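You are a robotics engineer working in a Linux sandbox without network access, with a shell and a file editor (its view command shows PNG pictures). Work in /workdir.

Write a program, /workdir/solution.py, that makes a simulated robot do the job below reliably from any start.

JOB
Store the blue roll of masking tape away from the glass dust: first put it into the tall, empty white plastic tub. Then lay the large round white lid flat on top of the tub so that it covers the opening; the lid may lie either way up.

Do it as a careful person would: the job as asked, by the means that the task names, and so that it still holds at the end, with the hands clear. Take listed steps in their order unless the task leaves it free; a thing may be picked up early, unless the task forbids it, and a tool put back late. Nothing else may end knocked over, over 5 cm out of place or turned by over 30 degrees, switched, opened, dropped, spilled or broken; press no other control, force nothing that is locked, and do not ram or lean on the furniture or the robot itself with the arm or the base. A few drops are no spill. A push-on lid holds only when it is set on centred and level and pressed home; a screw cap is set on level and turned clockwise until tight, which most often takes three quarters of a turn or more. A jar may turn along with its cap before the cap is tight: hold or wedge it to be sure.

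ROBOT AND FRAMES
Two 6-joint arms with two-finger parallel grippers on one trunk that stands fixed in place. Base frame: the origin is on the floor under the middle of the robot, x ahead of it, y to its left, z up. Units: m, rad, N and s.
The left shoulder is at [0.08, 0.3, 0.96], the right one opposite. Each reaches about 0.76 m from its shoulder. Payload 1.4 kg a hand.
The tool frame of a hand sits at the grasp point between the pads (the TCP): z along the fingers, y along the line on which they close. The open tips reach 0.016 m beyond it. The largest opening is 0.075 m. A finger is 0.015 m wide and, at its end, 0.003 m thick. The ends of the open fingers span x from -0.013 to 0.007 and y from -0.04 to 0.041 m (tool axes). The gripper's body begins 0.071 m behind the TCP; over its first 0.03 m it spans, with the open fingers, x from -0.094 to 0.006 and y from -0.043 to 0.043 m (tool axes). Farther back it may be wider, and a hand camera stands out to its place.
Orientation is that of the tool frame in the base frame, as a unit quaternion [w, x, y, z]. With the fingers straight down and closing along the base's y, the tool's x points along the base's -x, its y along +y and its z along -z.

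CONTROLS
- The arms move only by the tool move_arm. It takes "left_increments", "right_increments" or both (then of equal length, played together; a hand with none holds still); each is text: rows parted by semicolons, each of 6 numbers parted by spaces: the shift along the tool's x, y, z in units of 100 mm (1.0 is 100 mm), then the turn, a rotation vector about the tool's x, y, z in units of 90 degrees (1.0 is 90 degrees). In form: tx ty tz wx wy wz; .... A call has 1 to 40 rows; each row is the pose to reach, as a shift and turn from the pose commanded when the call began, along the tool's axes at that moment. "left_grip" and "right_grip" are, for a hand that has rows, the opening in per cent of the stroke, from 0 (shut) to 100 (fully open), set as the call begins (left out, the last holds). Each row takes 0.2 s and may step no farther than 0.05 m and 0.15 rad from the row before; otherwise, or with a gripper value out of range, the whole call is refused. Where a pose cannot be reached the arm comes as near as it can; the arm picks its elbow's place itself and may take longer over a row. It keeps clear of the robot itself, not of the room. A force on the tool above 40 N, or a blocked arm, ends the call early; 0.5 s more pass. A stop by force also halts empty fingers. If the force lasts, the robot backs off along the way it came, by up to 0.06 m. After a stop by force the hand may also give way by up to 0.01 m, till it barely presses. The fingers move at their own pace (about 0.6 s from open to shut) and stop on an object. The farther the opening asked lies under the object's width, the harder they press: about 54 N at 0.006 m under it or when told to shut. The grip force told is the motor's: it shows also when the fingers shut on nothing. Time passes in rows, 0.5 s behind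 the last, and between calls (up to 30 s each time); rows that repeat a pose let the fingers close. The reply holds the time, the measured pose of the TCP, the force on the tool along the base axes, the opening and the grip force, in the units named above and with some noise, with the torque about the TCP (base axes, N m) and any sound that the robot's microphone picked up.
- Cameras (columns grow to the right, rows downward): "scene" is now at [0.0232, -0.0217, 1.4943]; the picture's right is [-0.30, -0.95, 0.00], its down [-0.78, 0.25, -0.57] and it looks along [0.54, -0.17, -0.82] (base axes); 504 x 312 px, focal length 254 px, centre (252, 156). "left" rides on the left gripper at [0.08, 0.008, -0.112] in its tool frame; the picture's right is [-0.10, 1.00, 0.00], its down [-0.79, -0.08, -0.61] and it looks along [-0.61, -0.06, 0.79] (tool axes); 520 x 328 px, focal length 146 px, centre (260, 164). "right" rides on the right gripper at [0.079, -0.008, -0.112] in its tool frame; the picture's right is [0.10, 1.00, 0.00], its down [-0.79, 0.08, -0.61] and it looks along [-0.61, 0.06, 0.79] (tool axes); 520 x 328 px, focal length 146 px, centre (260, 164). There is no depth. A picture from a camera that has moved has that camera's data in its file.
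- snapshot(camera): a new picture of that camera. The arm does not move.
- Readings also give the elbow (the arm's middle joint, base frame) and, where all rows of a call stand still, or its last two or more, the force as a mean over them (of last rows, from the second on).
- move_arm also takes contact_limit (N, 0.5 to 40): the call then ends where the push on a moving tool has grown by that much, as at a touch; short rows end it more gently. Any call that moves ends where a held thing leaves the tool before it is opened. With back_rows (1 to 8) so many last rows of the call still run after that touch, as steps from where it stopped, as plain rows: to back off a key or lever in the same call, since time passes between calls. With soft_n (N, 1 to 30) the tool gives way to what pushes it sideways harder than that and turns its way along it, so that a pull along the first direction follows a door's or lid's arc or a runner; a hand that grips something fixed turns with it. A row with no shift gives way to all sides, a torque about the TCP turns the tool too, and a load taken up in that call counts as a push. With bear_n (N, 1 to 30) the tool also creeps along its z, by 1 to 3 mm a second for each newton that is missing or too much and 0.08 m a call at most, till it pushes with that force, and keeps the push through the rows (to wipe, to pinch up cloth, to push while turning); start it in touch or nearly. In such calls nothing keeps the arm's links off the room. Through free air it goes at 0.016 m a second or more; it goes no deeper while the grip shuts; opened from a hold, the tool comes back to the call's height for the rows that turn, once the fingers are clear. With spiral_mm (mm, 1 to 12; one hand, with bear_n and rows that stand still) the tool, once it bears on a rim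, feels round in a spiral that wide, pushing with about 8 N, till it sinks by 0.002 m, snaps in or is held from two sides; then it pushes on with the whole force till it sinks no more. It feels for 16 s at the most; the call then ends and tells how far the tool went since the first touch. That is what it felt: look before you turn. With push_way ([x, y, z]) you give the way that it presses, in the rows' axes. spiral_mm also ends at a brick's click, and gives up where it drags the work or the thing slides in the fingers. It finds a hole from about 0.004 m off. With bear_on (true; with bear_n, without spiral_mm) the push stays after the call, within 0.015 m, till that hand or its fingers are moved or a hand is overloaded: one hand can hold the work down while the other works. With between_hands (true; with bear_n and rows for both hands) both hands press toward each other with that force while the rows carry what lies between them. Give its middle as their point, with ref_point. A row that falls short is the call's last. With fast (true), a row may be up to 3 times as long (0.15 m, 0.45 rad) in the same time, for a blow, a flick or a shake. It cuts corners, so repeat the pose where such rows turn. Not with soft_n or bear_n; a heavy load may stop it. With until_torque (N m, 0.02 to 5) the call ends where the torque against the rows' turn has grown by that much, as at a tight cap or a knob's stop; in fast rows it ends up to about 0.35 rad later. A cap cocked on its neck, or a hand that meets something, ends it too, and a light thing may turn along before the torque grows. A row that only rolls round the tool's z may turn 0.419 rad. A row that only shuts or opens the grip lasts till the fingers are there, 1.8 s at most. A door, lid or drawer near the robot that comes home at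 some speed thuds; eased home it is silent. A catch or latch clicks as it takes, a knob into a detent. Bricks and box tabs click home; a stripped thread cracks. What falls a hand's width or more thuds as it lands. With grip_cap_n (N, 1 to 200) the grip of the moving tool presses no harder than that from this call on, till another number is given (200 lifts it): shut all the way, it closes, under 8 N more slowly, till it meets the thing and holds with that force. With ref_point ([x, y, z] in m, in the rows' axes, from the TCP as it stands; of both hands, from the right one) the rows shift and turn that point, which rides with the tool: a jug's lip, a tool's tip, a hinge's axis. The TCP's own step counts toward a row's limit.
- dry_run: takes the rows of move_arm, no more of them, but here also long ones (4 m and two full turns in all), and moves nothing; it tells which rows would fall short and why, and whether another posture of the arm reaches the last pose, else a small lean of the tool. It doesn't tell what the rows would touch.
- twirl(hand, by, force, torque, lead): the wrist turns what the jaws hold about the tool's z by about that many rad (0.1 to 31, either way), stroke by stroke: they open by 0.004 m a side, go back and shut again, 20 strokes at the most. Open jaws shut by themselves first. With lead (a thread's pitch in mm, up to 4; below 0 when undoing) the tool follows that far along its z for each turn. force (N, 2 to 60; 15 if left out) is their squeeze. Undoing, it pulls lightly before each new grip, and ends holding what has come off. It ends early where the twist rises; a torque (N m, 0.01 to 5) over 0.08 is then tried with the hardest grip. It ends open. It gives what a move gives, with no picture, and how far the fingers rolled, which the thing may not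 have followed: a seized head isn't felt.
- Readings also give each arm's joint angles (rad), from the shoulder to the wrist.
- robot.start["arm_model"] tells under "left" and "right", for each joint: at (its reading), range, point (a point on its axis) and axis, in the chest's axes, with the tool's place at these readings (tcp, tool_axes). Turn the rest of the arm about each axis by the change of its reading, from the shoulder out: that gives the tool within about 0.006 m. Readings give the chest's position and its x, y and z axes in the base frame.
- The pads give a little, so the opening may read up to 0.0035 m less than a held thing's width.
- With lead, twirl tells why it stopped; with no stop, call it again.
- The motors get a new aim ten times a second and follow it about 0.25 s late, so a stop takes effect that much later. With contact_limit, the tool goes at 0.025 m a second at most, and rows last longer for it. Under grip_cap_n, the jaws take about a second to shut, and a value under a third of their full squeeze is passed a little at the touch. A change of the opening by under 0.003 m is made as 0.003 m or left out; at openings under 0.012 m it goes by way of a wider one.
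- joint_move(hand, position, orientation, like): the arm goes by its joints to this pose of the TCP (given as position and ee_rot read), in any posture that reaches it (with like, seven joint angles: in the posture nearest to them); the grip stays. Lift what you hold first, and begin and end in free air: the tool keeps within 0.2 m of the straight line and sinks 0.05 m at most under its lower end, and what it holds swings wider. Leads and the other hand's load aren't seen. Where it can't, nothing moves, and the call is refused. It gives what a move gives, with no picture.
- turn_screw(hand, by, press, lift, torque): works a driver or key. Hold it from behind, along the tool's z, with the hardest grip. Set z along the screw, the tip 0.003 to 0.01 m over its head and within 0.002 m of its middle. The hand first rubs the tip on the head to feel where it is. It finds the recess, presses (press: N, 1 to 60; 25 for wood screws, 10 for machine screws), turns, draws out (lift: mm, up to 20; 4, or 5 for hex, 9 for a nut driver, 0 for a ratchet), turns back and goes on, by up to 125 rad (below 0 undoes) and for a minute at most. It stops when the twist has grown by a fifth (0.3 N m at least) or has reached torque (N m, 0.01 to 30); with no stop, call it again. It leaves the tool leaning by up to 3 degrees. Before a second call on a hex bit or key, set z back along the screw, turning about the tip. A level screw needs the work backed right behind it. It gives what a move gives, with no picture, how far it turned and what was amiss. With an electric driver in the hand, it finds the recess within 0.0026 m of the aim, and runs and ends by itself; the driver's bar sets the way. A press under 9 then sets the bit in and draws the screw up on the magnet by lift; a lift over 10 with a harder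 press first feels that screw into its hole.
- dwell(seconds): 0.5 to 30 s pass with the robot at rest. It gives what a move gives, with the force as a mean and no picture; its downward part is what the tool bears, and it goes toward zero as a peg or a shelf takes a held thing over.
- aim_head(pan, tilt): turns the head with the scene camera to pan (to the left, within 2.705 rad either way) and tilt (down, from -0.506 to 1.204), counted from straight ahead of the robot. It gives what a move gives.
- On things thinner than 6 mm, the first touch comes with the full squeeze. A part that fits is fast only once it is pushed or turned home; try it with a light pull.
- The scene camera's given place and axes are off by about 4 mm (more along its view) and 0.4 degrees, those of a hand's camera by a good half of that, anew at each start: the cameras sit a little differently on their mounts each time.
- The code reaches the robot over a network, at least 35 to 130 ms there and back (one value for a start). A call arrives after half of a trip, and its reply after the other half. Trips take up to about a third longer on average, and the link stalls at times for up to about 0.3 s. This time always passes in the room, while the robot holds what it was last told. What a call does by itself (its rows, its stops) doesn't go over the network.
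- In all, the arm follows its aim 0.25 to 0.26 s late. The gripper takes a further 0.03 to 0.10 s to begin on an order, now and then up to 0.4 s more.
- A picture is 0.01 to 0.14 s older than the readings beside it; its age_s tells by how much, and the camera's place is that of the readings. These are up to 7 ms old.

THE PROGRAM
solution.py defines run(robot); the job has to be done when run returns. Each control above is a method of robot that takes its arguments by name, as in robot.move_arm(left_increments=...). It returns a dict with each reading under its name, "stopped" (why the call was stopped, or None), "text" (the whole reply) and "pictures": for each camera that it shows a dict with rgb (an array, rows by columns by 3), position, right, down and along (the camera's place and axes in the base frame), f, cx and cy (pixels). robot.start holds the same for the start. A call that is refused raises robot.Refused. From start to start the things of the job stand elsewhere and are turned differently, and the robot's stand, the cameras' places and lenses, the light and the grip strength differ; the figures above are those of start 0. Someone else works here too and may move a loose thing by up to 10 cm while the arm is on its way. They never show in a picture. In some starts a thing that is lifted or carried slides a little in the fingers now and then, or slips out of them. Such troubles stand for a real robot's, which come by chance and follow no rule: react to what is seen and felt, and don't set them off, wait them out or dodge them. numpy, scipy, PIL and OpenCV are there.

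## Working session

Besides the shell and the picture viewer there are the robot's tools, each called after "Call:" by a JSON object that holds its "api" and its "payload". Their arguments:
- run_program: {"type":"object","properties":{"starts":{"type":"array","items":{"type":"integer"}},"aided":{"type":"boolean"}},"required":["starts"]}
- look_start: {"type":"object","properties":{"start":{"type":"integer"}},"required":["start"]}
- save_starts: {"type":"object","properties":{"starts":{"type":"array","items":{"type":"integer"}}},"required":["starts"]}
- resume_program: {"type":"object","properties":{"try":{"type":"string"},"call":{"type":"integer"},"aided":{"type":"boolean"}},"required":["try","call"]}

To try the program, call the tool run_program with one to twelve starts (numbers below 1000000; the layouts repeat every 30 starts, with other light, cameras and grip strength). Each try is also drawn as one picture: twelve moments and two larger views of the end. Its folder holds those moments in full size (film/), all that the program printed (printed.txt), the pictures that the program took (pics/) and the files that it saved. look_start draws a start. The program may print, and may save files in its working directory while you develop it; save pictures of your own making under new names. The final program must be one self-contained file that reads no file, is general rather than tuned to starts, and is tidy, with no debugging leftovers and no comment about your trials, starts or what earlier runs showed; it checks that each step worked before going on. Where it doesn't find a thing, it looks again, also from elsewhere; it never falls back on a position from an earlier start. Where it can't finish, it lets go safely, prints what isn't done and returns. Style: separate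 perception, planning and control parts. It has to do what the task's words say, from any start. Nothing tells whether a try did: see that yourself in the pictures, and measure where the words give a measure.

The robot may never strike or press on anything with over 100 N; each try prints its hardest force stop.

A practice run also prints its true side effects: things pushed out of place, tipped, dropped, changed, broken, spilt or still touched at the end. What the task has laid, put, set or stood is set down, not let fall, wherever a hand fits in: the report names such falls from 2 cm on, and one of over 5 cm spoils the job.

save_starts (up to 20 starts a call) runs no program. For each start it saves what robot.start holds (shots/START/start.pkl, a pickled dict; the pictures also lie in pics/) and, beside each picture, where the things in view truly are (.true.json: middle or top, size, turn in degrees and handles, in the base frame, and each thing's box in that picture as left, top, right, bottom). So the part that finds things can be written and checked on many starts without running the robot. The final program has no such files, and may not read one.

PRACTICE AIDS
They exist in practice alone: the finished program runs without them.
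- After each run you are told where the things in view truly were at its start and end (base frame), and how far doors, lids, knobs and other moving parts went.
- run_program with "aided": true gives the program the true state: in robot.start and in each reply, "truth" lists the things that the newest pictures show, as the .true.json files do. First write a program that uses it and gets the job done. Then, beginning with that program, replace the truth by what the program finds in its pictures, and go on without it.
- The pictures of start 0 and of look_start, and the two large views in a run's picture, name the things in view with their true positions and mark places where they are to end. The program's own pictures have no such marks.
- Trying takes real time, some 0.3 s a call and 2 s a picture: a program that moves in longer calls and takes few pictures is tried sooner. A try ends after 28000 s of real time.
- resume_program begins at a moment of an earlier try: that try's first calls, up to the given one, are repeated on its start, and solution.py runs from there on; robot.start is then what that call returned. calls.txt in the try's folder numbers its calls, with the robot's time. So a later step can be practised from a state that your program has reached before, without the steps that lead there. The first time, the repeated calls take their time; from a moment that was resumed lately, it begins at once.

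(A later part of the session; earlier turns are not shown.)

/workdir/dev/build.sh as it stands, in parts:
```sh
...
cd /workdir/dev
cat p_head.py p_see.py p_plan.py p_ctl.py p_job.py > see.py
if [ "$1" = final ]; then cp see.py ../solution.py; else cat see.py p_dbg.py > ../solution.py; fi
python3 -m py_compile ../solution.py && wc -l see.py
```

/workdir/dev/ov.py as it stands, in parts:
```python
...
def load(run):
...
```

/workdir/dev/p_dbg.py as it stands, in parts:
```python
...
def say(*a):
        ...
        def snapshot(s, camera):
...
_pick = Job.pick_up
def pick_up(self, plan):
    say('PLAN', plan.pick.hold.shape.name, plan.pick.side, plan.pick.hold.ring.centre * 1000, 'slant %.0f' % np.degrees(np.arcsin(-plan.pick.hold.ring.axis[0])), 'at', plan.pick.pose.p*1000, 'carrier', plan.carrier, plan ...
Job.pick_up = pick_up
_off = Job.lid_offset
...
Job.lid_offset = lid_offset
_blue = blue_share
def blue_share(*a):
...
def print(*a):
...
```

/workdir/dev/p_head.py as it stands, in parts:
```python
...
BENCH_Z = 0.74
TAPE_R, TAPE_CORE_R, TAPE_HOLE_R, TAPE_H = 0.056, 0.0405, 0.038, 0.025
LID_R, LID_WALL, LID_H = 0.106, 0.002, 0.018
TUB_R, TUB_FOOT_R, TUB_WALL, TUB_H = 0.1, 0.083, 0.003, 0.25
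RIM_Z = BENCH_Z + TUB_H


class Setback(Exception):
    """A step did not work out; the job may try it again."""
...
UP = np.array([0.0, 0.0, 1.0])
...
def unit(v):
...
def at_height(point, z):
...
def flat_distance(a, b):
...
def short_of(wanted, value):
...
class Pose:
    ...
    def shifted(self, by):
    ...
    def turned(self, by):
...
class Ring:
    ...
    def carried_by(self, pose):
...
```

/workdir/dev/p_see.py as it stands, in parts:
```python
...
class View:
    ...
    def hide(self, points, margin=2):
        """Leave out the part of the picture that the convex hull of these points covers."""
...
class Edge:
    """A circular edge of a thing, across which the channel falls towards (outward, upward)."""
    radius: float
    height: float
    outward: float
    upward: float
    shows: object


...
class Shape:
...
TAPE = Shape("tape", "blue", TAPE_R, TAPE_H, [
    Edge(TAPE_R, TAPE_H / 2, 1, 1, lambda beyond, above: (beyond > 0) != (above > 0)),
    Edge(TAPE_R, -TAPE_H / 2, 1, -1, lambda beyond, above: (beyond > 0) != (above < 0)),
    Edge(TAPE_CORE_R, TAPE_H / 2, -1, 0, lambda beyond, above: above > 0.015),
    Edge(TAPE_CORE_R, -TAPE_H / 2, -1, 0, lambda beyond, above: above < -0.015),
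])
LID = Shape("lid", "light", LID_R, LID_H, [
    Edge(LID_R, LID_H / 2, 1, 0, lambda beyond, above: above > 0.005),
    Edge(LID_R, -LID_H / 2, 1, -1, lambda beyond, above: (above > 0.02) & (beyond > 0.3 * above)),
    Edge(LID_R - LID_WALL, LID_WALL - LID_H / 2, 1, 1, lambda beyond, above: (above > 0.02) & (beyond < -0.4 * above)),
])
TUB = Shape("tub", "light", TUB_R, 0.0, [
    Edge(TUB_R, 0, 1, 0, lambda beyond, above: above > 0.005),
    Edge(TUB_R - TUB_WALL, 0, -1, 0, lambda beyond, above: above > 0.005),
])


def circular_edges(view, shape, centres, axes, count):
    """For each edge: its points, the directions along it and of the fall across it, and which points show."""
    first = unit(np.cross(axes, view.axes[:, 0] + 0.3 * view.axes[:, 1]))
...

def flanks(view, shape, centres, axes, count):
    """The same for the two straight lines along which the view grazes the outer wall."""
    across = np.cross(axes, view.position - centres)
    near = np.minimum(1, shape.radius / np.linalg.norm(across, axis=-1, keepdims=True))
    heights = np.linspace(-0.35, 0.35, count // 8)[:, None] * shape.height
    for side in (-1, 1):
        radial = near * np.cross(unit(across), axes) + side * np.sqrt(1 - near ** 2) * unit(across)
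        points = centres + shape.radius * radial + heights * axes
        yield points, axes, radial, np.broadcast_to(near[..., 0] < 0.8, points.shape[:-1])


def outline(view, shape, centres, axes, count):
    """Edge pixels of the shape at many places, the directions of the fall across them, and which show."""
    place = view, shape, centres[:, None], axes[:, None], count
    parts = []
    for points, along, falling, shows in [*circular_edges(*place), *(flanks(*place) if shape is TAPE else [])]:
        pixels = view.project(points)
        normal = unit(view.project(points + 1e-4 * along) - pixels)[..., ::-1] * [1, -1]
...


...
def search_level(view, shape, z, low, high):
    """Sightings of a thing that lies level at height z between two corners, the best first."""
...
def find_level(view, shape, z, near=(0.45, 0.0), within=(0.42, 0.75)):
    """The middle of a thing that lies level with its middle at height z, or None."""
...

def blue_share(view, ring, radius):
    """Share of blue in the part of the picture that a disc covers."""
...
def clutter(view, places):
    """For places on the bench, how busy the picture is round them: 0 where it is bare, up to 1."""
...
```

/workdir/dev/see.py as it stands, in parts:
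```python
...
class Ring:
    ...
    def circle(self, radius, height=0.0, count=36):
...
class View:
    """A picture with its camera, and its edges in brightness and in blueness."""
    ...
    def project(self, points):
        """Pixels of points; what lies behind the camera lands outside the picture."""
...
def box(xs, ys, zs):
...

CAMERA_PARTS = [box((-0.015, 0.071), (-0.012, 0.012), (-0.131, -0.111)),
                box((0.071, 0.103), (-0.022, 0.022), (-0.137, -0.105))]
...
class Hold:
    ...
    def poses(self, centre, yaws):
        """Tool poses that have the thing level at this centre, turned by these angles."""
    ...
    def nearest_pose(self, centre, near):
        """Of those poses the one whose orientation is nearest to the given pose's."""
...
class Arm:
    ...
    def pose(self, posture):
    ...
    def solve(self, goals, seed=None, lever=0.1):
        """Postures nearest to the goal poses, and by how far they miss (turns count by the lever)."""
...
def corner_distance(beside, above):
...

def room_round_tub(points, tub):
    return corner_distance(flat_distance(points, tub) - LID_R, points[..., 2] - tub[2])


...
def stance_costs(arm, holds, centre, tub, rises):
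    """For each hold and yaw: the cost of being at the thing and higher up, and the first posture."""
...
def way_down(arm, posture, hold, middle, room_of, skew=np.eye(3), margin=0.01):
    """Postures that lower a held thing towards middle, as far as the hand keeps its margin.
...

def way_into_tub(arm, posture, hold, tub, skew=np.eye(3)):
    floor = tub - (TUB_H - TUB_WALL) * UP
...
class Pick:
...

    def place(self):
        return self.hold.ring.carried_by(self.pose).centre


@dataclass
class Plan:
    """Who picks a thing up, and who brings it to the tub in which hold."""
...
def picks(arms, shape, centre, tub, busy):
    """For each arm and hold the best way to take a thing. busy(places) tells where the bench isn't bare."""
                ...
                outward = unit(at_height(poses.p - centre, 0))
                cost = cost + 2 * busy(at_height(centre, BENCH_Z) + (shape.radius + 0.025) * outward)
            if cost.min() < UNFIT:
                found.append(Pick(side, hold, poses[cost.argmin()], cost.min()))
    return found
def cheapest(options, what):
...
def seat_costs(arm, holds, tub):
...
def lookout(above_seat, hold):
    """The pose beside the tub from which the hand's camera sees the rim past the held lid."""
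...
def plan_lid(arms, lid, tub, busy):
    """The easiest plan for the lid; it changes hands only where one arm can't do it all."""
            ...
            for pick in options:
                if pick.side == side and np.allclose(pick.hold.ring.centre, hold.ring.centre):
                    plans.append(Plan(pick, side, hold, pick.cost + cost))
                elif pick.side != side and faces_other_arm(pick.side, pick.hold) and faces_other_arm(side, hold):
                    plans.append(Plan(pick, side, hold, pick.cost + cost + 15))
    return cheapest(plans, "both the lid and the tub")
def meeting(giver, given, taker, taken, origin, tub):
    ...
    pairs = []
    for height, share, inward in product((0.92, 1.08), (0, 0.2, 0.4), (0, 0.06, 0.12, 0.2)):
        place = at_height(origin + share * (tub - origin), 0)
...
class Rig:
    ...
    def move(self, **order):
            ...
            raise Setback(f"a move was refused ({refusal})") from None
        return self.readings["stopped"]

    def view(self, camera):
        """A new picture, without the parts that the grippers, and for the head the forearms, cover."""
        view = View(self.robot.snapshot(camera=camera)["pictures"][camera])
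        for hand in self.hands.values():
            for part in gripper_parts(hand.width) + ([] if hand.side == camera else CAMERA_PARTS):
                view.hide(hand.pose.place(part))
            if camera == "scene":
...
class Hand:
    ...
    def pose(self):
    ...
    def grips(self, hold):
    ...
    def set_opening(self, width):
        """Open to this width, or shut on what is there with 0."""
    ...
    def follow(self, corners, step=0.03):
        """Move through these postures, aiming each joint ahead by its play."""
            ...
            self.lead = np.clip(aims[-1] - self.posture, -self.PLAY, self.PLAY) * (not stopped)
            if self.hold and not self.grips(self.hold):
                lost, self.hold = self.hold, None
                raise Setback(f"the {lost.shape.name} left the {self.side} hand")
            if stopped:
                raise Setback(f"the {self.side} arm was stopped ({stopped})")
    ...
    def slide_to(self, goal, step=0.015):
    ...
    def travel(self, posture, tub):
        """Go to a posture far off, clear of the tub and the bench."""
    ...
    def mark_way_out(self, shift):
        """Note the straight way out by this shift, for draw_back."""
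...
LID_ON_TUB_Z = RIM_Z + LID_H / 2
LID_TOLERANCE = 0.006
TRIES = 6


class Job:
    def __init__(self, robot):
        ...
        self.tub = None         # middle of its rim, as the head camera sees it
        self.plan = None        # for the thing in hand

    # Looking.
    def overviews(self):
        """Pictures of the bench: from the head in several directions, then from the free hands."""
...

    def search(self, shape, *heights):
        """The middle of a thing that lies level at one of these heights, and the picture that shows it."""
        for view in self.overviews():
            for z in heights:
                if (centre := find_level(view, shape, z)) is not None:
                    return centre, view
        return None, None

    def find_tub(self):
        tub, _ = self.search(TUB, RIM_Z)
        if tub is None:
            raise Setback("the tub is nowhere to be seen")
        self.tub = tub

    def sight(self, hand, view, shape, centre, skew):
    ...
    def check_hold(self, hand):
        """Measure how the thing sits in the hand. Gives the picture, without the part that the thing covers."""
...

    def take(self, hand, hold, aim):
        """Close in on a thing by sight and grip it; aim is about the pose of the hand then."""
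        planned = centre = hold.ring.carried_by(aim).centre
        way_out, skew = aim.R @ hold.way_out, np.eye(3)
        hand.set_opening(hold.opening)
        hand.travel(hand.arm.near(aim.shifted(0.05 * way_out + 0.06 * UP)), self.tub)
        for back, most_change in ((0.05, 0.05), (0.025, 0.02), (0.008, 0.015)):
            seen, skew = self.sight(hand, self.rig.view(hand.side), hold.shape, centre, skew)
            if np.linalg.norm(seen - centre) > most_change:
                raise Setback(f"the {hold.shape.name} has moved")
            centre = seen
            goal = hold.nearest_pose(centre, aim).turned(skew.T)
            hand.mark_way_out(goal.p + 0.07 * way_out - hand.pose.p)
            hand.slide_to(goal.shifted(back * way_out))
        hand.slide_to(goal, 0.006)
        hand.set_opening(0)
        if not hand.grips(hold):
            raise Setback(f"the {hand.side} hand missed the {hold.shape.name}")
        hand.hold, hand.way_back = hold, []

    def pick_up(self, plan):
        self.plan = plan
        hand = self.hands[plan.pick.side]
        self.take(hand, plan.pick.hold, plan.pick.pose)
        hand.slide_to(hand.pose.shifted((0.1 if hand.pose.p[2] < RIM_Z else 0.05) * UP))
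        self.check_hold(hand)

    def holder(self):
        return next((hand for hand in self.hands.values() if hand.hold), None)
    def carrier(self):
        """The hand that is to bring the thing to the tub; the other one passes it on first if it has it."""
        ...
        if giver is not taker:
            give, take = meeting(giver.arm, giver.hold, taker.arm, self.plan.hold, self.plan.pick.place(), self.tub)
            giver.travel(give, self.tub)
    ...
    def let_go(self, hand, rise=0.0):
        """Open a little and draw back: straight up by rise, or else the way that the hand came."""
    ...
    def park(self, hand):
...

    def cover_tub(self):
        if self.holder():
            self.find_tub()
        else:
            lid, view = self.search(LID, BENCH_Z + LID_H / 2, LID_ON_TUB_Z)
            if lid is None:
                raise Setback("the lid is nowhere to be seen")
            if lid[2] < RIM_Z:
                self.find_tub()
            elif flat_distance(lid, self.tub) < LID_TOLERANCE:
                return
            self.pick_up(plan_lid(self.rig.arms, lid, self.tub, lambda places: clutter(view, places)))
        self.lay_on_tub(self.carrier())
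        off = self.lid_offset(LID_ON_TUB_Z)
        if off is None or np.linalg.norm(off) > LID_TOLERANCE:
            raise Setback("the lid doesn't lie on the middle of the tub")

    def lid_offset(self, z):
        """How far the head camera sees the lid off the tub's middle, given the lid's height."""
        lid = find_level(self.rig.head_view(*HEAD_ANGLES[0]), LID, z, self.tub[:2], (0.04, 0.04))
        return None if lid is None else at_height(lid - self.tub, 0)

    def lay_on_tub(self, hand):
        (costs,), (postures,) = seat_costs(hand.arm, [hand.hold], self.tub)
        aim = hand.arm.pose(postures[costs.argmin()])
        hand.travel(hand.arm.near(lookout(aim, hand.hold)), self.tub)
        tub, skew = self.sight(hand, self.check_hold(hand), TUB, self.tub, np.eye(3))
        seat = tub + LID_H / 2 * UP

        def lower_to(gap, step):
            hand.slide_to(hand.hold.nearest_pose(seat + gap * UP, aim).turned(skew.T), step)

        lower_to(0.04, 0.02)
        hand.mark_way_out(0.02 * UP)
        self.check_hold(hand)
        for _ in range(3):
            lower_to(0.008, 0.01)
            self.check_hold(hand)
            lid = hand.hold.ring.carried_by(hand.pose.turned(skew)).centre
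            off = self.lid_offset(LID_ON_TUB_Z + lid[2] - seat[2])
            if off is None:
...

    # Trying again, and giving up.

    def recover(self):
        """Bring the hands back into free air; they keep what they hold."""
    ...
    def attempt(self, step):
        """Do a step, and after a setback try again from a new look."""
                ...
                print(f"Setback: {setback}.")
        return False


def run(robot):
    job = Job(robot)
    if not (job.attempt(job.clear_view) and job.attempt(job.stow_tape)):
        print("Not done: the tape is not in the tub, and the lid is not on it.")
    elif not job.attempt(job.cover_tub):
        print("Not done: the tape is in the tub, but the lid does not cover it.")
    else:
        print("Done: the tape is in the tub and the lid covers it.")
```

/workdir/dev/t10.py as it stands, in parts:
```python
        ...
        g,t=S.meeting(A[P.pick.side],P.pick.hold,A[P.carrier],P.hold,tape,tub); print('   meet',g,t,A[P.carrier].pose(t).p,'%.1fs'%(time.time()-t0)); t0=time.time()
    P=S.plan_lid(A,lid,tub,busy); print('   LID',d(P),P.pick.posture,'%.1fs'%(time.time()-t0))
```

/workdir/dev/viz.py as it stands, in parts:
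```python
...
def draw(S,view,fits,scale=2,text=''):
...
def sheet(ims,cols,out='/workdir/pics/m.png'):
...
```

```bash
cd /workdir; grep -n -B14 -A8 "left the left hand" runs/010_start2/trace.txt | sed 's/  */ /g' | cut -c1-170
```

```text
25- 44.2 move left to [549.5 280.6 872.5] err [ 0.7 -1.1 0.4] [ 0.2 0.1 -0.2 0. 0.2 0.4] w 0.0454 F [-6.6, 0.3, -1.3]
26- 44.2 pic 5 near tape score 0.89 agr 0.89 view 1.00 d [-1.5 -5.3 5.7] dlean 4.4
27- 44.2 sight tape [541.7 234.5 755.9] skew [3.1 3.1 0. ] err [-7.3 1.5 3.9]
28- 46.5 move left to [541.7 281.5 815.9] err [-1.1 -0.6 -0.6] [ 0.1 0.3 -0.5 0.8 0.1 -0.1] w 0.0454 F [0.4, -0.7, 1.2]
29- 46.5 pic 6 near tape score 0.82 agr 0.83 view 0.94 d [ 2.6 1.1 -1. ] dlean 0.7
30- 46.5 sight tape [544.6 235.2 755.3] skew [2.6 2.7 0. ] err [-4.4 2.2 3.3]
31- 48.0 move left to [544.6 282.2 790.3] err [-0.4 1.5 -1.4] [-0.2 0.1 0.1 -0.2 -0.2 -0.2] w 0.0454 F [-1.0, -0.8, 1.6]
32- 48.0 pic 7 near tape score 0.79 agr 0.82 view 0.86 d [0.4 0. 0. ] dlean 0.2
33- 48.0 sight tape [545.1 235.1 755.4] skew [2.4 2.6 0. ] err [-3.9 2.1 3.4]
34- 49.5 move left to [545.1 282.1 773.4] err [-0.2 -0.3 -1.7] [ 0.1 0.1 0.4 -0.7 0.2 -0. ] w 0.0454 F [-4.2, 0.4, 3.2]
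35- 50.6 move left to [545.1 282.1 765.4] err [ 2.2 0.8 -0. ] [-0.2 0.2 -0.4 -0.2 -0.2 0.2] w 0.0454 F [-4.1, 0.2, 2.4]
36- 51.8 grip left 0 w 0.0168 F [-3.7, 0.1, 1.1]
37- 54.0 STOP stopped in row 6 (left hand): the held thing left the tool; the commanded pose is now the measured one
38- 54.0 move left to [549.2 282.1 866. ] err [ -0.9 0.7 -31.4] [-0.1 2.6 3.1 -5.2 -0.1 -0.1] w 0.0 F [0.7, -0.1, -0.8]
39: 54.0 PRINT Setback: the tape left the left hand.
40- 59.8 move left to [ 150.5 533. 1070. ] err [-0.6 -0.4 1.1] [-0.1 0.1 -0.4 0.4 0. -0.2] w 0.0 F [2.4, 2.2, 2.2]
41- 60.8 move right to [ 150.5 -533. 1070. ] err [-0.2 -1. -2. ] [-0.1 0.7 -0.2 0.2 0.2 0.3] w 0.0305 F [-0.6, 2.4, -3.2]
42- 60.8 pic 8 level tub 0.99 [ 568.7 -225.9 990. ] err [-0.3 1.1 -0. ]
43- 60.8 pic 8 level tape 0.7525 [540.2 237.3 752.5] err [1.2 1.3 0.5]
44- 60.8 PLAN tape left [ 4.2 -47. 9. ] slant 25 at [540.2 284.3 762.5] carrier right [ 0. -1. 0.] cost 0.0 5.4
45- 63.6 grip left 60 w 0.0454 F [0.9, 2.0, 2.5]
46- 69.0 move left to [540.2 284.3 872.5] err [ 2.2 -2.1 2.6] [ 0.2 -0.1 -0.4 -0.1 -0. 0.6] w 0.0454 F [-5.9, 0.3, 0.2]
47- 69.0 pic 9 near tape score 0.89 agr 0.89 view 1.00 d [-1.6 -5. 6. ] dlean 4.6
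```

```bash
cd /workdir/dev; python3 ov.py 010_start21 2 1.4 2 3
```

```text
(no output)
```

View /workdir/pics/m.png

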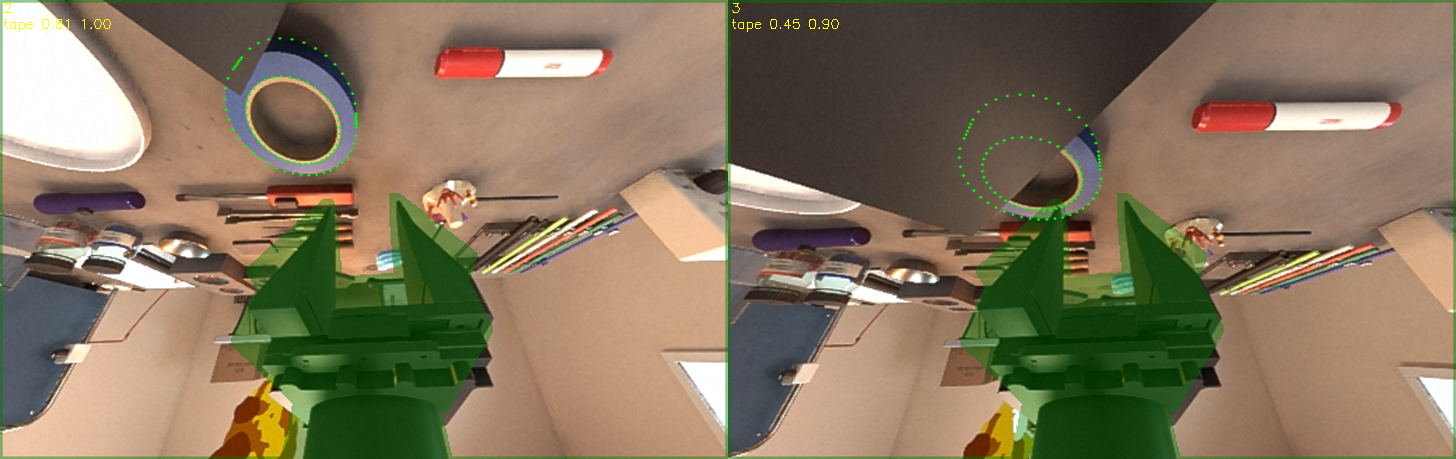

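```bash
cd /workdir/dev; python3 - <<'EOF'
import see as S
from ov import *
np.set_printoptions(precision=3,suppress=True)
pics,near=load('010_start21')
def ray(n,u,v,P=pics):
    V=S.View(P[n]['pic']); d=V.axes@np.r_[(np.array([u,v])-V.middle)/V.focal,1]; return V.position,d/np.linalg.norm(d)
R=[ray(2,172.1,68.6),ray(3,172.9,166.4)]
A=sum(np.eye(3)-np.outer(d,d) for o,d in R); b=sum((np.eye(3)-np.outer(d,d))@o for o,d in R); c=np.linalg.solve(A,b); print(c,[o for o,d in R])
for n,u,v in ((2,92,0),(2,201,0),(3,0,120),(3,349,0)):
    o,d=ray(n,u,v); print(o+d*(c[2]-o[2])/d[2])
p0,_=load('010_start0')
ims=[]
for P in (pics,p0):
    v=S.View(P[1]['pic']); im=cv2.resize(P[1]['pic']['rgb'],None,fx=1.5,fy=1.5)
    for y in np.arange(-.45,.46,.05):
        p=v.project(np.array([c[0],y,c[2]])); cv2.circle(im,(int(p[0]*1.5),int(p[1]*1.5)),2,(255,0,0),-1)
    ims.append(im)
sheet(ims,2)
EOF
```

```text
[0.165 0.425 0.862] [array([0.105, 0.428, 0.951]), array([0.104, 0.414, 0.894])]
[0.161 0.392 0.862]
[0.13  0.423 0.862]
[0.171 0.384 0.862]
[0.098 0.427 0.862]
```

View /workdir/pics/m.png

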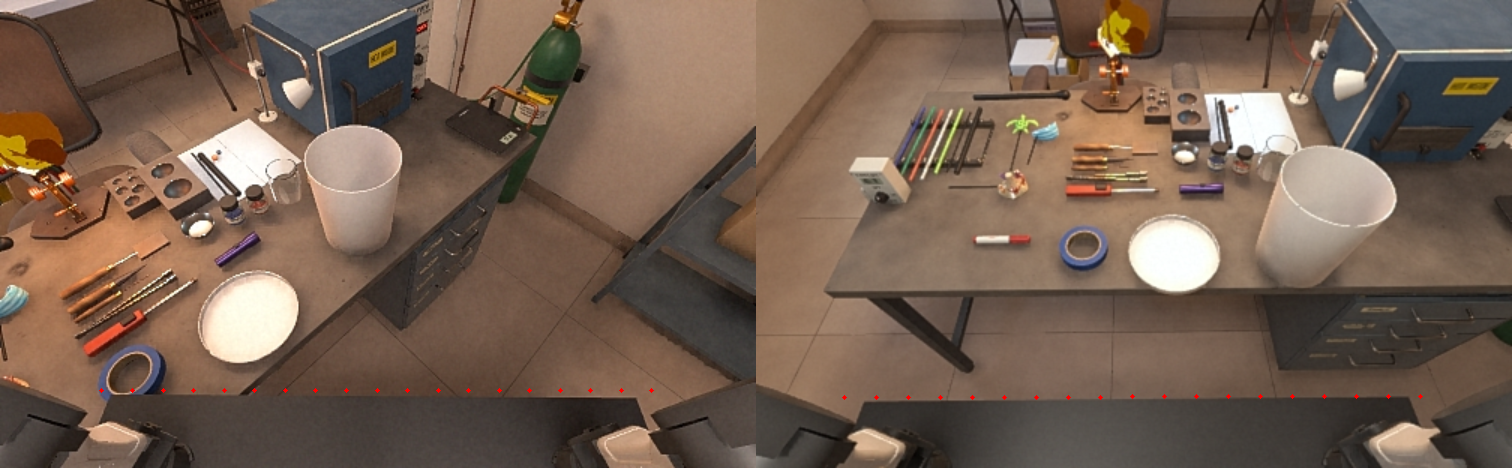

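```bash
cd /workdir/dev; python3 - <<'EOF'
s=open('p_head.py').read()
s=s.replace('''RIM_Z = BENCH_Z + TUB_H
''','''RIM_Z = BENCH_Z + TUB_H
PLATE_X, PLATE_Y, PLATE_Z = 0.165, 0.425, 0.885     # front, sides and top of the plate that bears the arms
''')
open('p_head.py','w').write(s)

s=open('p_see.py').read()
s=s.replace('''    height: float
    edges: list
''','''    height: float
    edges: list
    wall: tuple = ()    # radius and height of its lower and upper end, where its flanks show well
''')
s=s.replace('''lambda beyond, above: above < -0.015),
])''','''lambda beyond, above: above < -0.015),
], ((TAPE_R, -TAPE_H / 2), (TAPE_R, TAPE_H / 2)))''')
s=s.replace('''    Edge(TUB_R - TUB_WALL, 0, -1, 0, lambda beyond, above: above > 0.005),
])
''','''    Edge(TUB_R - TUB_WALL, 0, -1, 0, lambda beyond, above: above > 0.005),
])
TUB_BODY = Shape("tub", "light", TUB_R, 0.0, [
    Edge(TUB_FOOT_R, -TUB_H, 1, -1, lambda beyond, above: beyond > 0.2 * above),
], ((TUB_FOOT_R, -TUB_H), (TUB_R, 0.0)))
''')
a=s.index('def flanks'); b=s.index('def outline')
s=s[:a]+'''def flanks(view, shape, centres, axes, count):
    """The same for the two straight lines along which the view grazes the outer wall."""
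    (low_radius, low), (high_radius, high) = shape.wall
    taper = (high_radius - low_radius) / (high - low)
    sight = view.position - centres
    across = np.cross(axes, sight)
    near = np.minimum(1, (low_radius + taper * ((sight * axes).sum(-1, keepdims=True) - low))
                      / np.linalg.norm(across, axis=-1, keepdims=True))
    rises = np.linspace(0.15, 0.85, count // 6)[:, None] * (high - low)
    for side in (-1, 1):
        radial = near * np.cross(unit(across), axes) + side * np.sqrt(1 - near ** 2) * unit(across)
        along = axes + taper * radial
        points = centres + low_radius * radial + low * axes + rises * along
        yield points, along, radial, np.broadcast_to(near[..., 0] < 0.8, points.shape[:-1])


'''+s[b:]
s=s.replace("if shape is TAPE else [])]","if shape.wall else [])]")
s=s.replace('''def blue_share(''','''def find_tub_body(view, near):
    """Where foot and flanks put the middle of the tub's rim, whether it is covered or not; or None."""
    fits = search_level(view, TUB_BODY, RIM_Z, near - 0.11, near + 0.11)
    return fits[0].ring.centre if fits and fits[0].score > 0.5 else None


def blue_share(''')
open('p_see.py','w').write(s)

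s=open('p_plan.py').read()
s=s.replace('''def room_round_tub(points, tub):
    return corner_distance(flat_distance(points, tub) - LID_R, points[..., 2] - tub[2])
''','''def beside_plate(points):
    return corner_distance(points[..., 0] - PLATE_X, np.abs(points[..., 1]) - PLATE_Y)


def free_room(points, tub):
    """Distance of points from the tub and from the robot's own plate."""
    return np.minimum(corner_distance(flat_distance(points, tub) - LID_R, points[..., 2] - tub[2]),
                      corner_distance(beside_plate(points), points[..., 2] - PLATE_Z))
''')
s=s.replace("room_round_tub(","free_room(")
s=s.replace('''                cost = cost + 2 * busy(at_height(centre, BENCH_Z) + (shape.radius + 0.025) * outward)
''','''                cost = cost + 2 * busy(at_height(centre, BENCH_Z) + (shape.radius + 0.025) * outward)
                cost += 1000 * short_of(0.06, beside_plate(poses.place(CAMERA_PARTS[1])).min(1)) ** 2
''')
s=s.replace("product((0.92, 1.08), (0, 0.2, 0.4), (0, 0.06, 0.12, 0.2))","product((0.9, 0.98, 1.08), (0, 0.2, 0.4), (-0.06, 0, 0.06, 0.12))")
s=s.replace('''def way_into_tub(''','''def way_onto_support(arm, hold, support, tub):
    """Postures that set a held thing down on the level place whose middle is support."""
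    (costs,), (postures,) = stance_costs(arm, [hold], at_height(support, max(support[2] + 0.06, 0.9)), tub, [0.0])
    return way_down(arm, postures[costs.argmin()], hold, support, lambda points: points[:, 2] - support[2] + 0.012)[0]


def way_into_tub(''')
s=s.replace('''CAMERA_PARTS =''','''PLATE = box(np.linspace(-0.1, PLATE_X, 12), np.linspace(-PLATE_Y, PLATE_Y, 35), (PLATE_Z - 0.03, PLATE_Z))
CAMERA_PARTS =''')
s=s.replace('''                if pick.side == side and np.allclose(pick.hold.ring.centre, hold.ring.centre):
                    plans.append(Plan(pick, side, hold, pick.cost + cost))
''','''                if pick.side == side and np.allclose(pick.hold.ring.centre, hold.ring.centre):
                    detour = (pick.pose.R @ hold.ring.centre) @ (tub - lid) > 0
                    plans.append(Plan(pick, side, hold, pick.cost + cost + detour))
''')
open('p_plan.py','w').write(s)

s=open('p_ctl.py').read()
s=s.replace('''        """A new picture, without the parts that the grippers, and for the head the forearms, cover."""
        view = View(self.robot.snapshot(camera=camera)["pictures"][camera])
''','''        """A new picture, without the parts that the robot itself covers."""
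        view = View(self.robot.snapshot(camera=camera)["pictures"][camera])
        view.hide(PLATE)
''')
s=s.replace('''        return self.readings["stopped"]
''','''        return self.readings["stopped"]

    def check_grips(self):
        for hand in self.hands.values():
            if hand.hold and not hand.grips(hand.hold):
                lost, hand.hold = hand.hold, None
                raise Setback(f"the {lost.shape.name} left the {hand.side} hand")
''')
s=s.replace('''            if self.hold and not self.grips(self.hold):
                lost, self.hold = self.hold, None
                raise Setback(f"the {lost.shape.name} left the {self.side} hand")
''','''            self.rig.check_grips()
''')
open('p_ctl.py','w').write(s)

s=open('p_job.py').read()
s=s.replace('''LID_TOLERANCE = 0.006
TRIES = 6
''','''LID_CENTRED = 0.004     # the lid is set again while it lies farther off the tub's middle
LID_COVERS = LID_R - (TUB_R - TUB_WALL) - 0.001
TRIES = 8
''')
s=s.replace('''        self.plan = None        # for the thing in hand
''','''        self.body_to_rim = np.zeros(3)      # by this the head camera sees the rim off from the tub's body
        self.plan = None        # for the thing in hand
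        self.taken_at = None    # middle of that thing when its holder took it
''')
s=s.replace('''        tub, _ = self.search(TUB, RIM_Z)
        if tub is None:
            raise Setback("the tub is nowhere to be seen")
        self.tub = tub
''','''        tub, view = self.search(TUB, RIM_Z)
        if tub is None:
            raise Setback("the tub is nowhere to be seen")
        body = find_tub_body(view, tub)
        self.tub, self.body_to_rim = tub, (np.zeros(3) if body is None else tub - body)

    def lid_offset(self):
        """How far the lid lies off the tub's middle, or None if it doesn't lie level on top of it."""
        for view in self.overviews():
            lid = find_level(view, LID, LID_ON_TUB_Z, self.tub[:2], (0.15, 0.15))
            if lid is not None:
                body = find_tub_body(view, self.tub)
                if body is not None and flat_distance(body + self.body_to_rim, self.tub) > 0.002:
                    self.tub = body + self.body_to_rim
                return at_height(lid - self.tub, 0)
            if find_level(view, TUB, RIM_Z) is not None:
                break
        return None
''')
a=s.index('    def take('); b=s.index('    def holder(')
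s=s[:a]+'''    def take(self, hand, hold, aim):
        """Close in on a thing by sight and grip it; aim is about the pose of the hand then. Gives the skew."""
        centre, way_out, skew = hold.ring.carried_by(aim).centre, aim.R @ hold.way_out, np.eye(3)
        hand.set_opening(hold.opening)
        hand.travel(hand.arm.near(aim.shifted(0.05 * way_out + 0.06 * UP)), self.tub)
        for back, most_change in ((0.05, 0.05), (0.025, 0.02), (0.008, 0.015)):
            seen, skew = self.sight(hand, self.rig.view(hand.side), hold.shape, centre, skew)
            if np.linalg.norm(seen - centre) > most_change:
                raise Setback(f"the {hold.shape.name} has moved")
            centre = seen
            goal = hold.nearest_pose(centre, aim).turned(skew.T)
            hand.mark_way_out(goal.p + 0.07 * way_out - hand.pose.p)
            hand.slide_to(goal.shifted(back * way_out))
        hand.slide_to(goal, 0.006)
        hand.set_opening(0)
        if not hand.grips(hold):
            raise Setback(f"the {hand.side} hand missed the {hold.shape.name}")
        hand.hold, hand.way_back, self.taken_at = hold, [], centre
        return skew

    def pick_up(self, plan, lift=0.1):
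        hand, self.plan = self.hands[plan.pick.side], plan
        skew = self.take(hand, plan.pick.hold, plan.pick.pose)
        hand.slide_to(hand.pose.shifted(lift * UP))
        self.check_hold(hand)
        return skew

'''+s[b:]
s=s.replace("self.plan.pick.place(), self.tub)","self.taken_at, self.tub)")
a=s.index('    def cover_tub('); b=s.index('    # Trying again')
s=s[:a]+'''    def cover_tub(self):
        if self.holder() or self.lid_offset() is None:
            self.find_tub()
            if not self.holder():
                lid, view = self.search(LID, BENCH_Z + LID_H / 2)
                if lid is None:
                    raise Setback("the lid is nowhere to be seen")
                self.pick_up(plan_lid(self.rig.arms, lid, self.tub, lambda places: clutter(view, places)))
            self.lay_on_tub(self.carrier())
        for allowed in (LID_CENTRED, LID_CENTRED, 1.5 * LID_CENTRED):
            off = self.lid_offset()
            if off is None:
                raise Setback("the lid doesn't lie on the tub")
            if np.linalg.norm(off) < allowed:
                return
            self.centre_lid(off)
        off = self.lid_offset()
        if off is None or np.linalg.norm(off) > LID_COVERS:
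            raise Setback("the lid doesn't cover the tub")

    def lay_on_tub(self, hand):
        (costs,), (postures,) = seat_costs(hand.arm, [hand.hold], self.tub)
        aim = hand.arm.pose(postures[costs.argmin()])
        hand.travel(hand.arm.near(lookout(aim, hand.hold)), self.tub)
        tub, skew = self.sight(hand, self.check_hold(hand), TUB, self.tub, np.eye(3))
        self.seat_lid(hand, tub + LID_H / 2 * UP, aim, skew, (0.04, 0.01))

    def centre_lid(self, off):
        """Lift the lid from the tub a little and set it down again, shifted against its offset."""
        lid = at_height(self.tub + off, LID_ON_TUB_Z)
        pick = cheapest(picks(self.rig.arms, LID, lid, self.tub, None), "the lid")
        skew = self.pick_up(Plan(pick, pick.side, pick.hold, pick.cost), lift=0.02)
        self.seat_lid(self.hands[pick.side], self.taken_at - off, pick.pose, skew, [0.008])

    def seat_lid(self, hand, seat, aim, skew, gaps):
        """Lower the held lid level till its middle is at seat, looking at it at each gap, and let go."""
        for gap in gaps:
            hand.slide_to(hand.hold.nearest_pose(seat + gap * UP, aim).turned(skew.T))
            hand.mark_way_out((0.05 - gap) * UP)
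            self.check_hold(hand)
        hand.slide_to(hand.hold.nearest_pose(seat, aim).turned(skew.T), 0.004)
        self.let_go(hand, 0.05)
        self.park(hand)

'''+s[b:]
s=s.replace('''        return False


def run(robot):
    job = Job(robot)
    if not (job.attempt(job.clear_view) and job.attempt(job.stow_tape)):
        print("Not done: the tape is not in the tub, and the lid is not on it.")
    elif not job.attempt(job.cover_tub):
        print("Not done: the tape is in the tub, but the lid does not cover it.")
    else:
        print("Done: the tape is in the tub and the lid covers it.")
''','''        return False

    def leave_off(self):
        """Set down what is still held, below where it was taken, and park the hands."""
        self.recover()
        if hand := self.holder():
            on_tub = flat_distance(self.taken_at, self.tub) < TUB_R
            support = at_height(self.taken_at, RIM_Z if on_tub else BENCH_Z)
            way = way_onto_support(hand.arm, hand.hold, support, self.tub)
            hand.travel(way[0], self.tub)
            hand.way_back = list(way[::-1])
            hand.follow(way, 0.012)
            self.let_go(hand)
            self.park(hand)


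def run(robot):
    job = Job(robot)
    if not (job.attempt(job.clear_view) and job.attempt(job.stow_tape)):
        job.attempt(job.leave_off)
        print("Not done: the tape is not in the tub, and the lid is not on it.")
    elif not job.attempt(job.cover_tub):
        job.attempt(job.leave_off)
        print("Not done: the tape is in the tub, but the lid does not cover it.")
    else:
        print("Done: the tape is in the tub and the lid covers it.")
''')
s=s.replace('''    def search(self, shape, *heights):
        """The middle of a thing that lies level at one of these heights, and the picture that shows it."""
        for view in self.overviews():
            for z in heights:
                if (centre := find_level(view, shape, z)) is not None:
                    return centre, view
''','''    def search(self, shape, z):
        """The middle of a thing that lies level at this height, and the picture that shows it."""
        for view in self.overviews():
            if (centre := find_level(view, shape, z)) is not None:
                return centre, view
''')
open('p_job.py','w').write(s)
s=open('p_plan.py').read()
s=s.replace('''
    def place(self):
        return self.hold.ring.carried_by(self.pose).centre
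''','')
open('p_plan.py','w').write(s)
s=open('p_dbg.py').read()
s=s.replace('''def lid_offset(self, z):
    o = _off(self, z); say('  OFFSET', None if o is None else o * 1000, 'z %.1f' % (z * 1000), 'true',''','''def lid_offset(self):
    o = _off(self); say('  OFFSET', None if o is None else o * 1000, 'true',''')
s=s.replace("def pick_up(self, plan):","def pick_up(self, plan, **k):").replace("; _pick(self, plan)","; return _pick(self, plan, **k)")
s=s.replace("_blue = blue_share","""_body = find_tub_body
def find_tub_body(view, near):
    b = _body(view, near); say('  body', None if b is None else (b - near) * 1000); return b
_blue = blue_share""")
open('p_dbg.py','w').write(s)
EOF
./build.sh; sed -i 's/,P.pick.posture,/,P.pick.pose.p,/' t10.py; python3 t10.py | cut -c1-130
cat > t12.py <<'EOF'
import see as S,glob
from ov import *
np.set_printoptions(precision=1,suppress=True,linewidth=200)
ims=[]
for run in sorted(glob.glob('/workdir/runs/010*')):
    pics,near=load(run.split('/')[-1]); sc=[p for p in pics.values() if p['camera']=='scene']; out=run[-8:]
    for p in (sc[0],sc[-1]):
        v=S.View(p['pic']); c=true_centre(p['truth'],'tub'); f=S.search_level(v,S.TUB_BODY,.99,c-.11,c+.11)
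        o=[g for g in f if np.linalg.norm(g.ring.centre-f[0].ring.centre)>.01]
        out+=' | %.2f (%.2f) %s'%(f[0].score,o[0].score if o else 0,(f[0].ring.centre-c)[:2]*1000)
    ims.append(draw(S,v,[(S.TUB_BODY,f[0])],1)); print(out)
sheet(ims,3)
EOF
python3 t12.py
```

```text
1208 see.py
0 [0.52 0.12] [ 0.51 -0.09] [ 0.5  -0.37] TAPE left s-1 sl25 c0.0 -> right [ 0. -1.  0.] c5.5 1.1s
   meet [ 0.26  0.72  1.13  0.86  1.46 -0.24] [ 0.83  0.91  1.99 -1.33  1.7  -1.57] [0.5  0.08 0.9 ] 1.5s
   LID right s+1 sl30 c0.8 -> right [-0.5   0.   -0.87] c1.1 [ 0.42 -0.14  0.76] 0.5s
2 [0.54 0.3 ] [0.59 0.07] [ 0.57 -0.23] TAPE left s-1 sl25 c0.6 -> right [ 0. -1.  0.] c6.1 0.8s
   meet [-0.11  0.66  1.24  0.82  1.45 -0.26] [ 0.9   1.27  1.11 -0.82  1.42 -1.57] [0.53 0.26 0.9 ] 1.6s
   LID right s+1 sl35 c1.0 -> right [-0.57  0.   -0.82] c1.4 [ 0.57 -0.04  0.76] 0.5s
11 [0.47 0.12] [ 0.48 -0.12] [ 0.47 -0.42] TAPE left s-1 sl25 c0.0 -> right [ 0. -1.  0.] c5.5 1.0s
   meet [ 0.31  0.47  1.23  1.02  1.55 -0.04] [ 0.83  0.55  2.22 -1.19  1.53 -1.57] [0.45 0.08 0.98] 1.6s
   LID right s+1 sl30 c0.2 -> right [-0.5   0.   -0.87] c0.5 [ 0.48 -0.23  0.76] 0.5s
14 [0.56 0.22] [ 0.48 -0.02] [ 0.44 -0.31] TAPE left s-1 sl25 c0.0 -> right [ 0. -1.  0.] c5.5 0.6s
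   meet [ 0.07  0.73  1.13  0.85  1.52 -0.1 ] [ 0.76  1.1   1.49 -1.03  1.29 -1.57] [0.55 0.17 0.9 ] 1.6s
   LID right s+1 sl30 c1.0 -> right [-0.5   0.   -0.87] c1.2 [ 0.4  -0.09  0.76] 0.5s
16 [0.51 0.18] [ 0.56 -0.04] [ 0.53 -0.45] TAPE left s-1 sl20 c0.1 -> right [ 0. -1.  0.] c5.5 1.0s
   meet [ 0.16  0.66  1.22  0.92  1.51 -0.18] [ 0.86  0.96  1.86 -1.24  1.55 -1.57] [0.49 0.14 0.9 ] 1.6s
   LID right s+1 sl30 c0.1 -> right [-0.5   0.   -0.87] c0.6 [ 0.6  -0.14  0.76] 0.5s
19 [0.27 0.21] [0.45 0.05] [ 0.62 -0.15] TAPE left s-1 sl20 c0.5 -> right [ 0. -1.  0.] c9.0 1.0s
   meet [ 0.02 -0.2   1.96  1.03  1.58  0.02] [ 1.16  0.59  2.14 -1.15  1.51 -1.57] [0.32 0.2  0.98] 1.5s
   LID right s+1 sl45 c1.2 -> right [-0.71  0.   -0.71] c2.3 [ 0.45 -0.06  0.76] 0.5s
21 [0.22 0.48] [0.35 0.27] [0.59 0.05] TAPE left s+1 sl20 c0.1 -> left [-0.34  0.   -0.94] c11.7 0.7s
   LID left s+1 sl45 c1.3 -> left [-0.71  0.   -0.71] c2.7 [0.39 0.17 0.76] 0.5s
22 [0.56 0.14] [ 0.5  -0.11] [ 0.44 -0.47] TAPE left s-1 sl25 c0.0 -> right [ 0. -1.  0.] c5.5 1.0s
   meet [0.24 0.77 1.06 0.88 1.6  0.05] [ 0.64  0.97  1.82 -1.22  1.16 -1.57] [0.54 0.09 0.9 ] 1.6s
   LID right s+1 sl30 c0.1 -> right [-0.5   0.   -0.87] c0.4 [ 0.48 -0.21  0.76] 0.5s
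25 [0.52 0.28] [0.51 0.04] [ 0.54 -0.28] TAPE left s-1 sl25 c0.8 -> right [ 0. -1.  0.] c6.2 0.6s
   meet [-0.07  0.56  1.4   0.76  1.47 -0.23] [ 0.9   1.17  1.34 -0.94  1.43 -1.57] [0.51 0.24 0.9 ] 1.6s
   LID right s+1 sl30 c0.1 -> right [-0.5   0.   -0.87] c0.5 [ 0.53 -0.07  0.76] 0.5s
28 [0.49 0.08] [ 0.53 -0.13] [ 0.55 -0.41] TAPE left s-1 sl25 c0.0 -> right [ 0. -1.  0.] c5.5 1.0s
   meet [ 0.36  0.65  1.25  0.81  1.5  -0.15] [ 0.82  0.83  2.21 -1.47  1.69 -1.57] [0.47 0.05 0.9 ] 1.6s
   LID right s+1 sl35 c0.6 -> right [-0.57  0.   -0.82] c1.0 [ 0.46 -0.21  0.76] 0.5s
0_start0 | 0.85 (0.75) [1.1 0.5] | 0.80 (0.72) [1.1 0.4]
_start19 | 0.81 (0.73) [3.2 7.3] | 0.81 (0.66) [3.  7.6]
0_start2 | 0.74 (0.64) [21.7 -1.6] | 0.81 (0.67) [2.8 0.3]
_start21 | 0.87 (0.74) [-5.2  3.9] | 0.87 (0.68) [-5.2  3.9]
0_start3 | 0.81 (0.76) [ 3.7 -5.8] | 0.82 (0.75) [ 3.4 -5.7]
0_start7 | 0.89 (0.67) [-2.5 -0.7] | 0.89 (0.81) [-2.4 -1.1]
```

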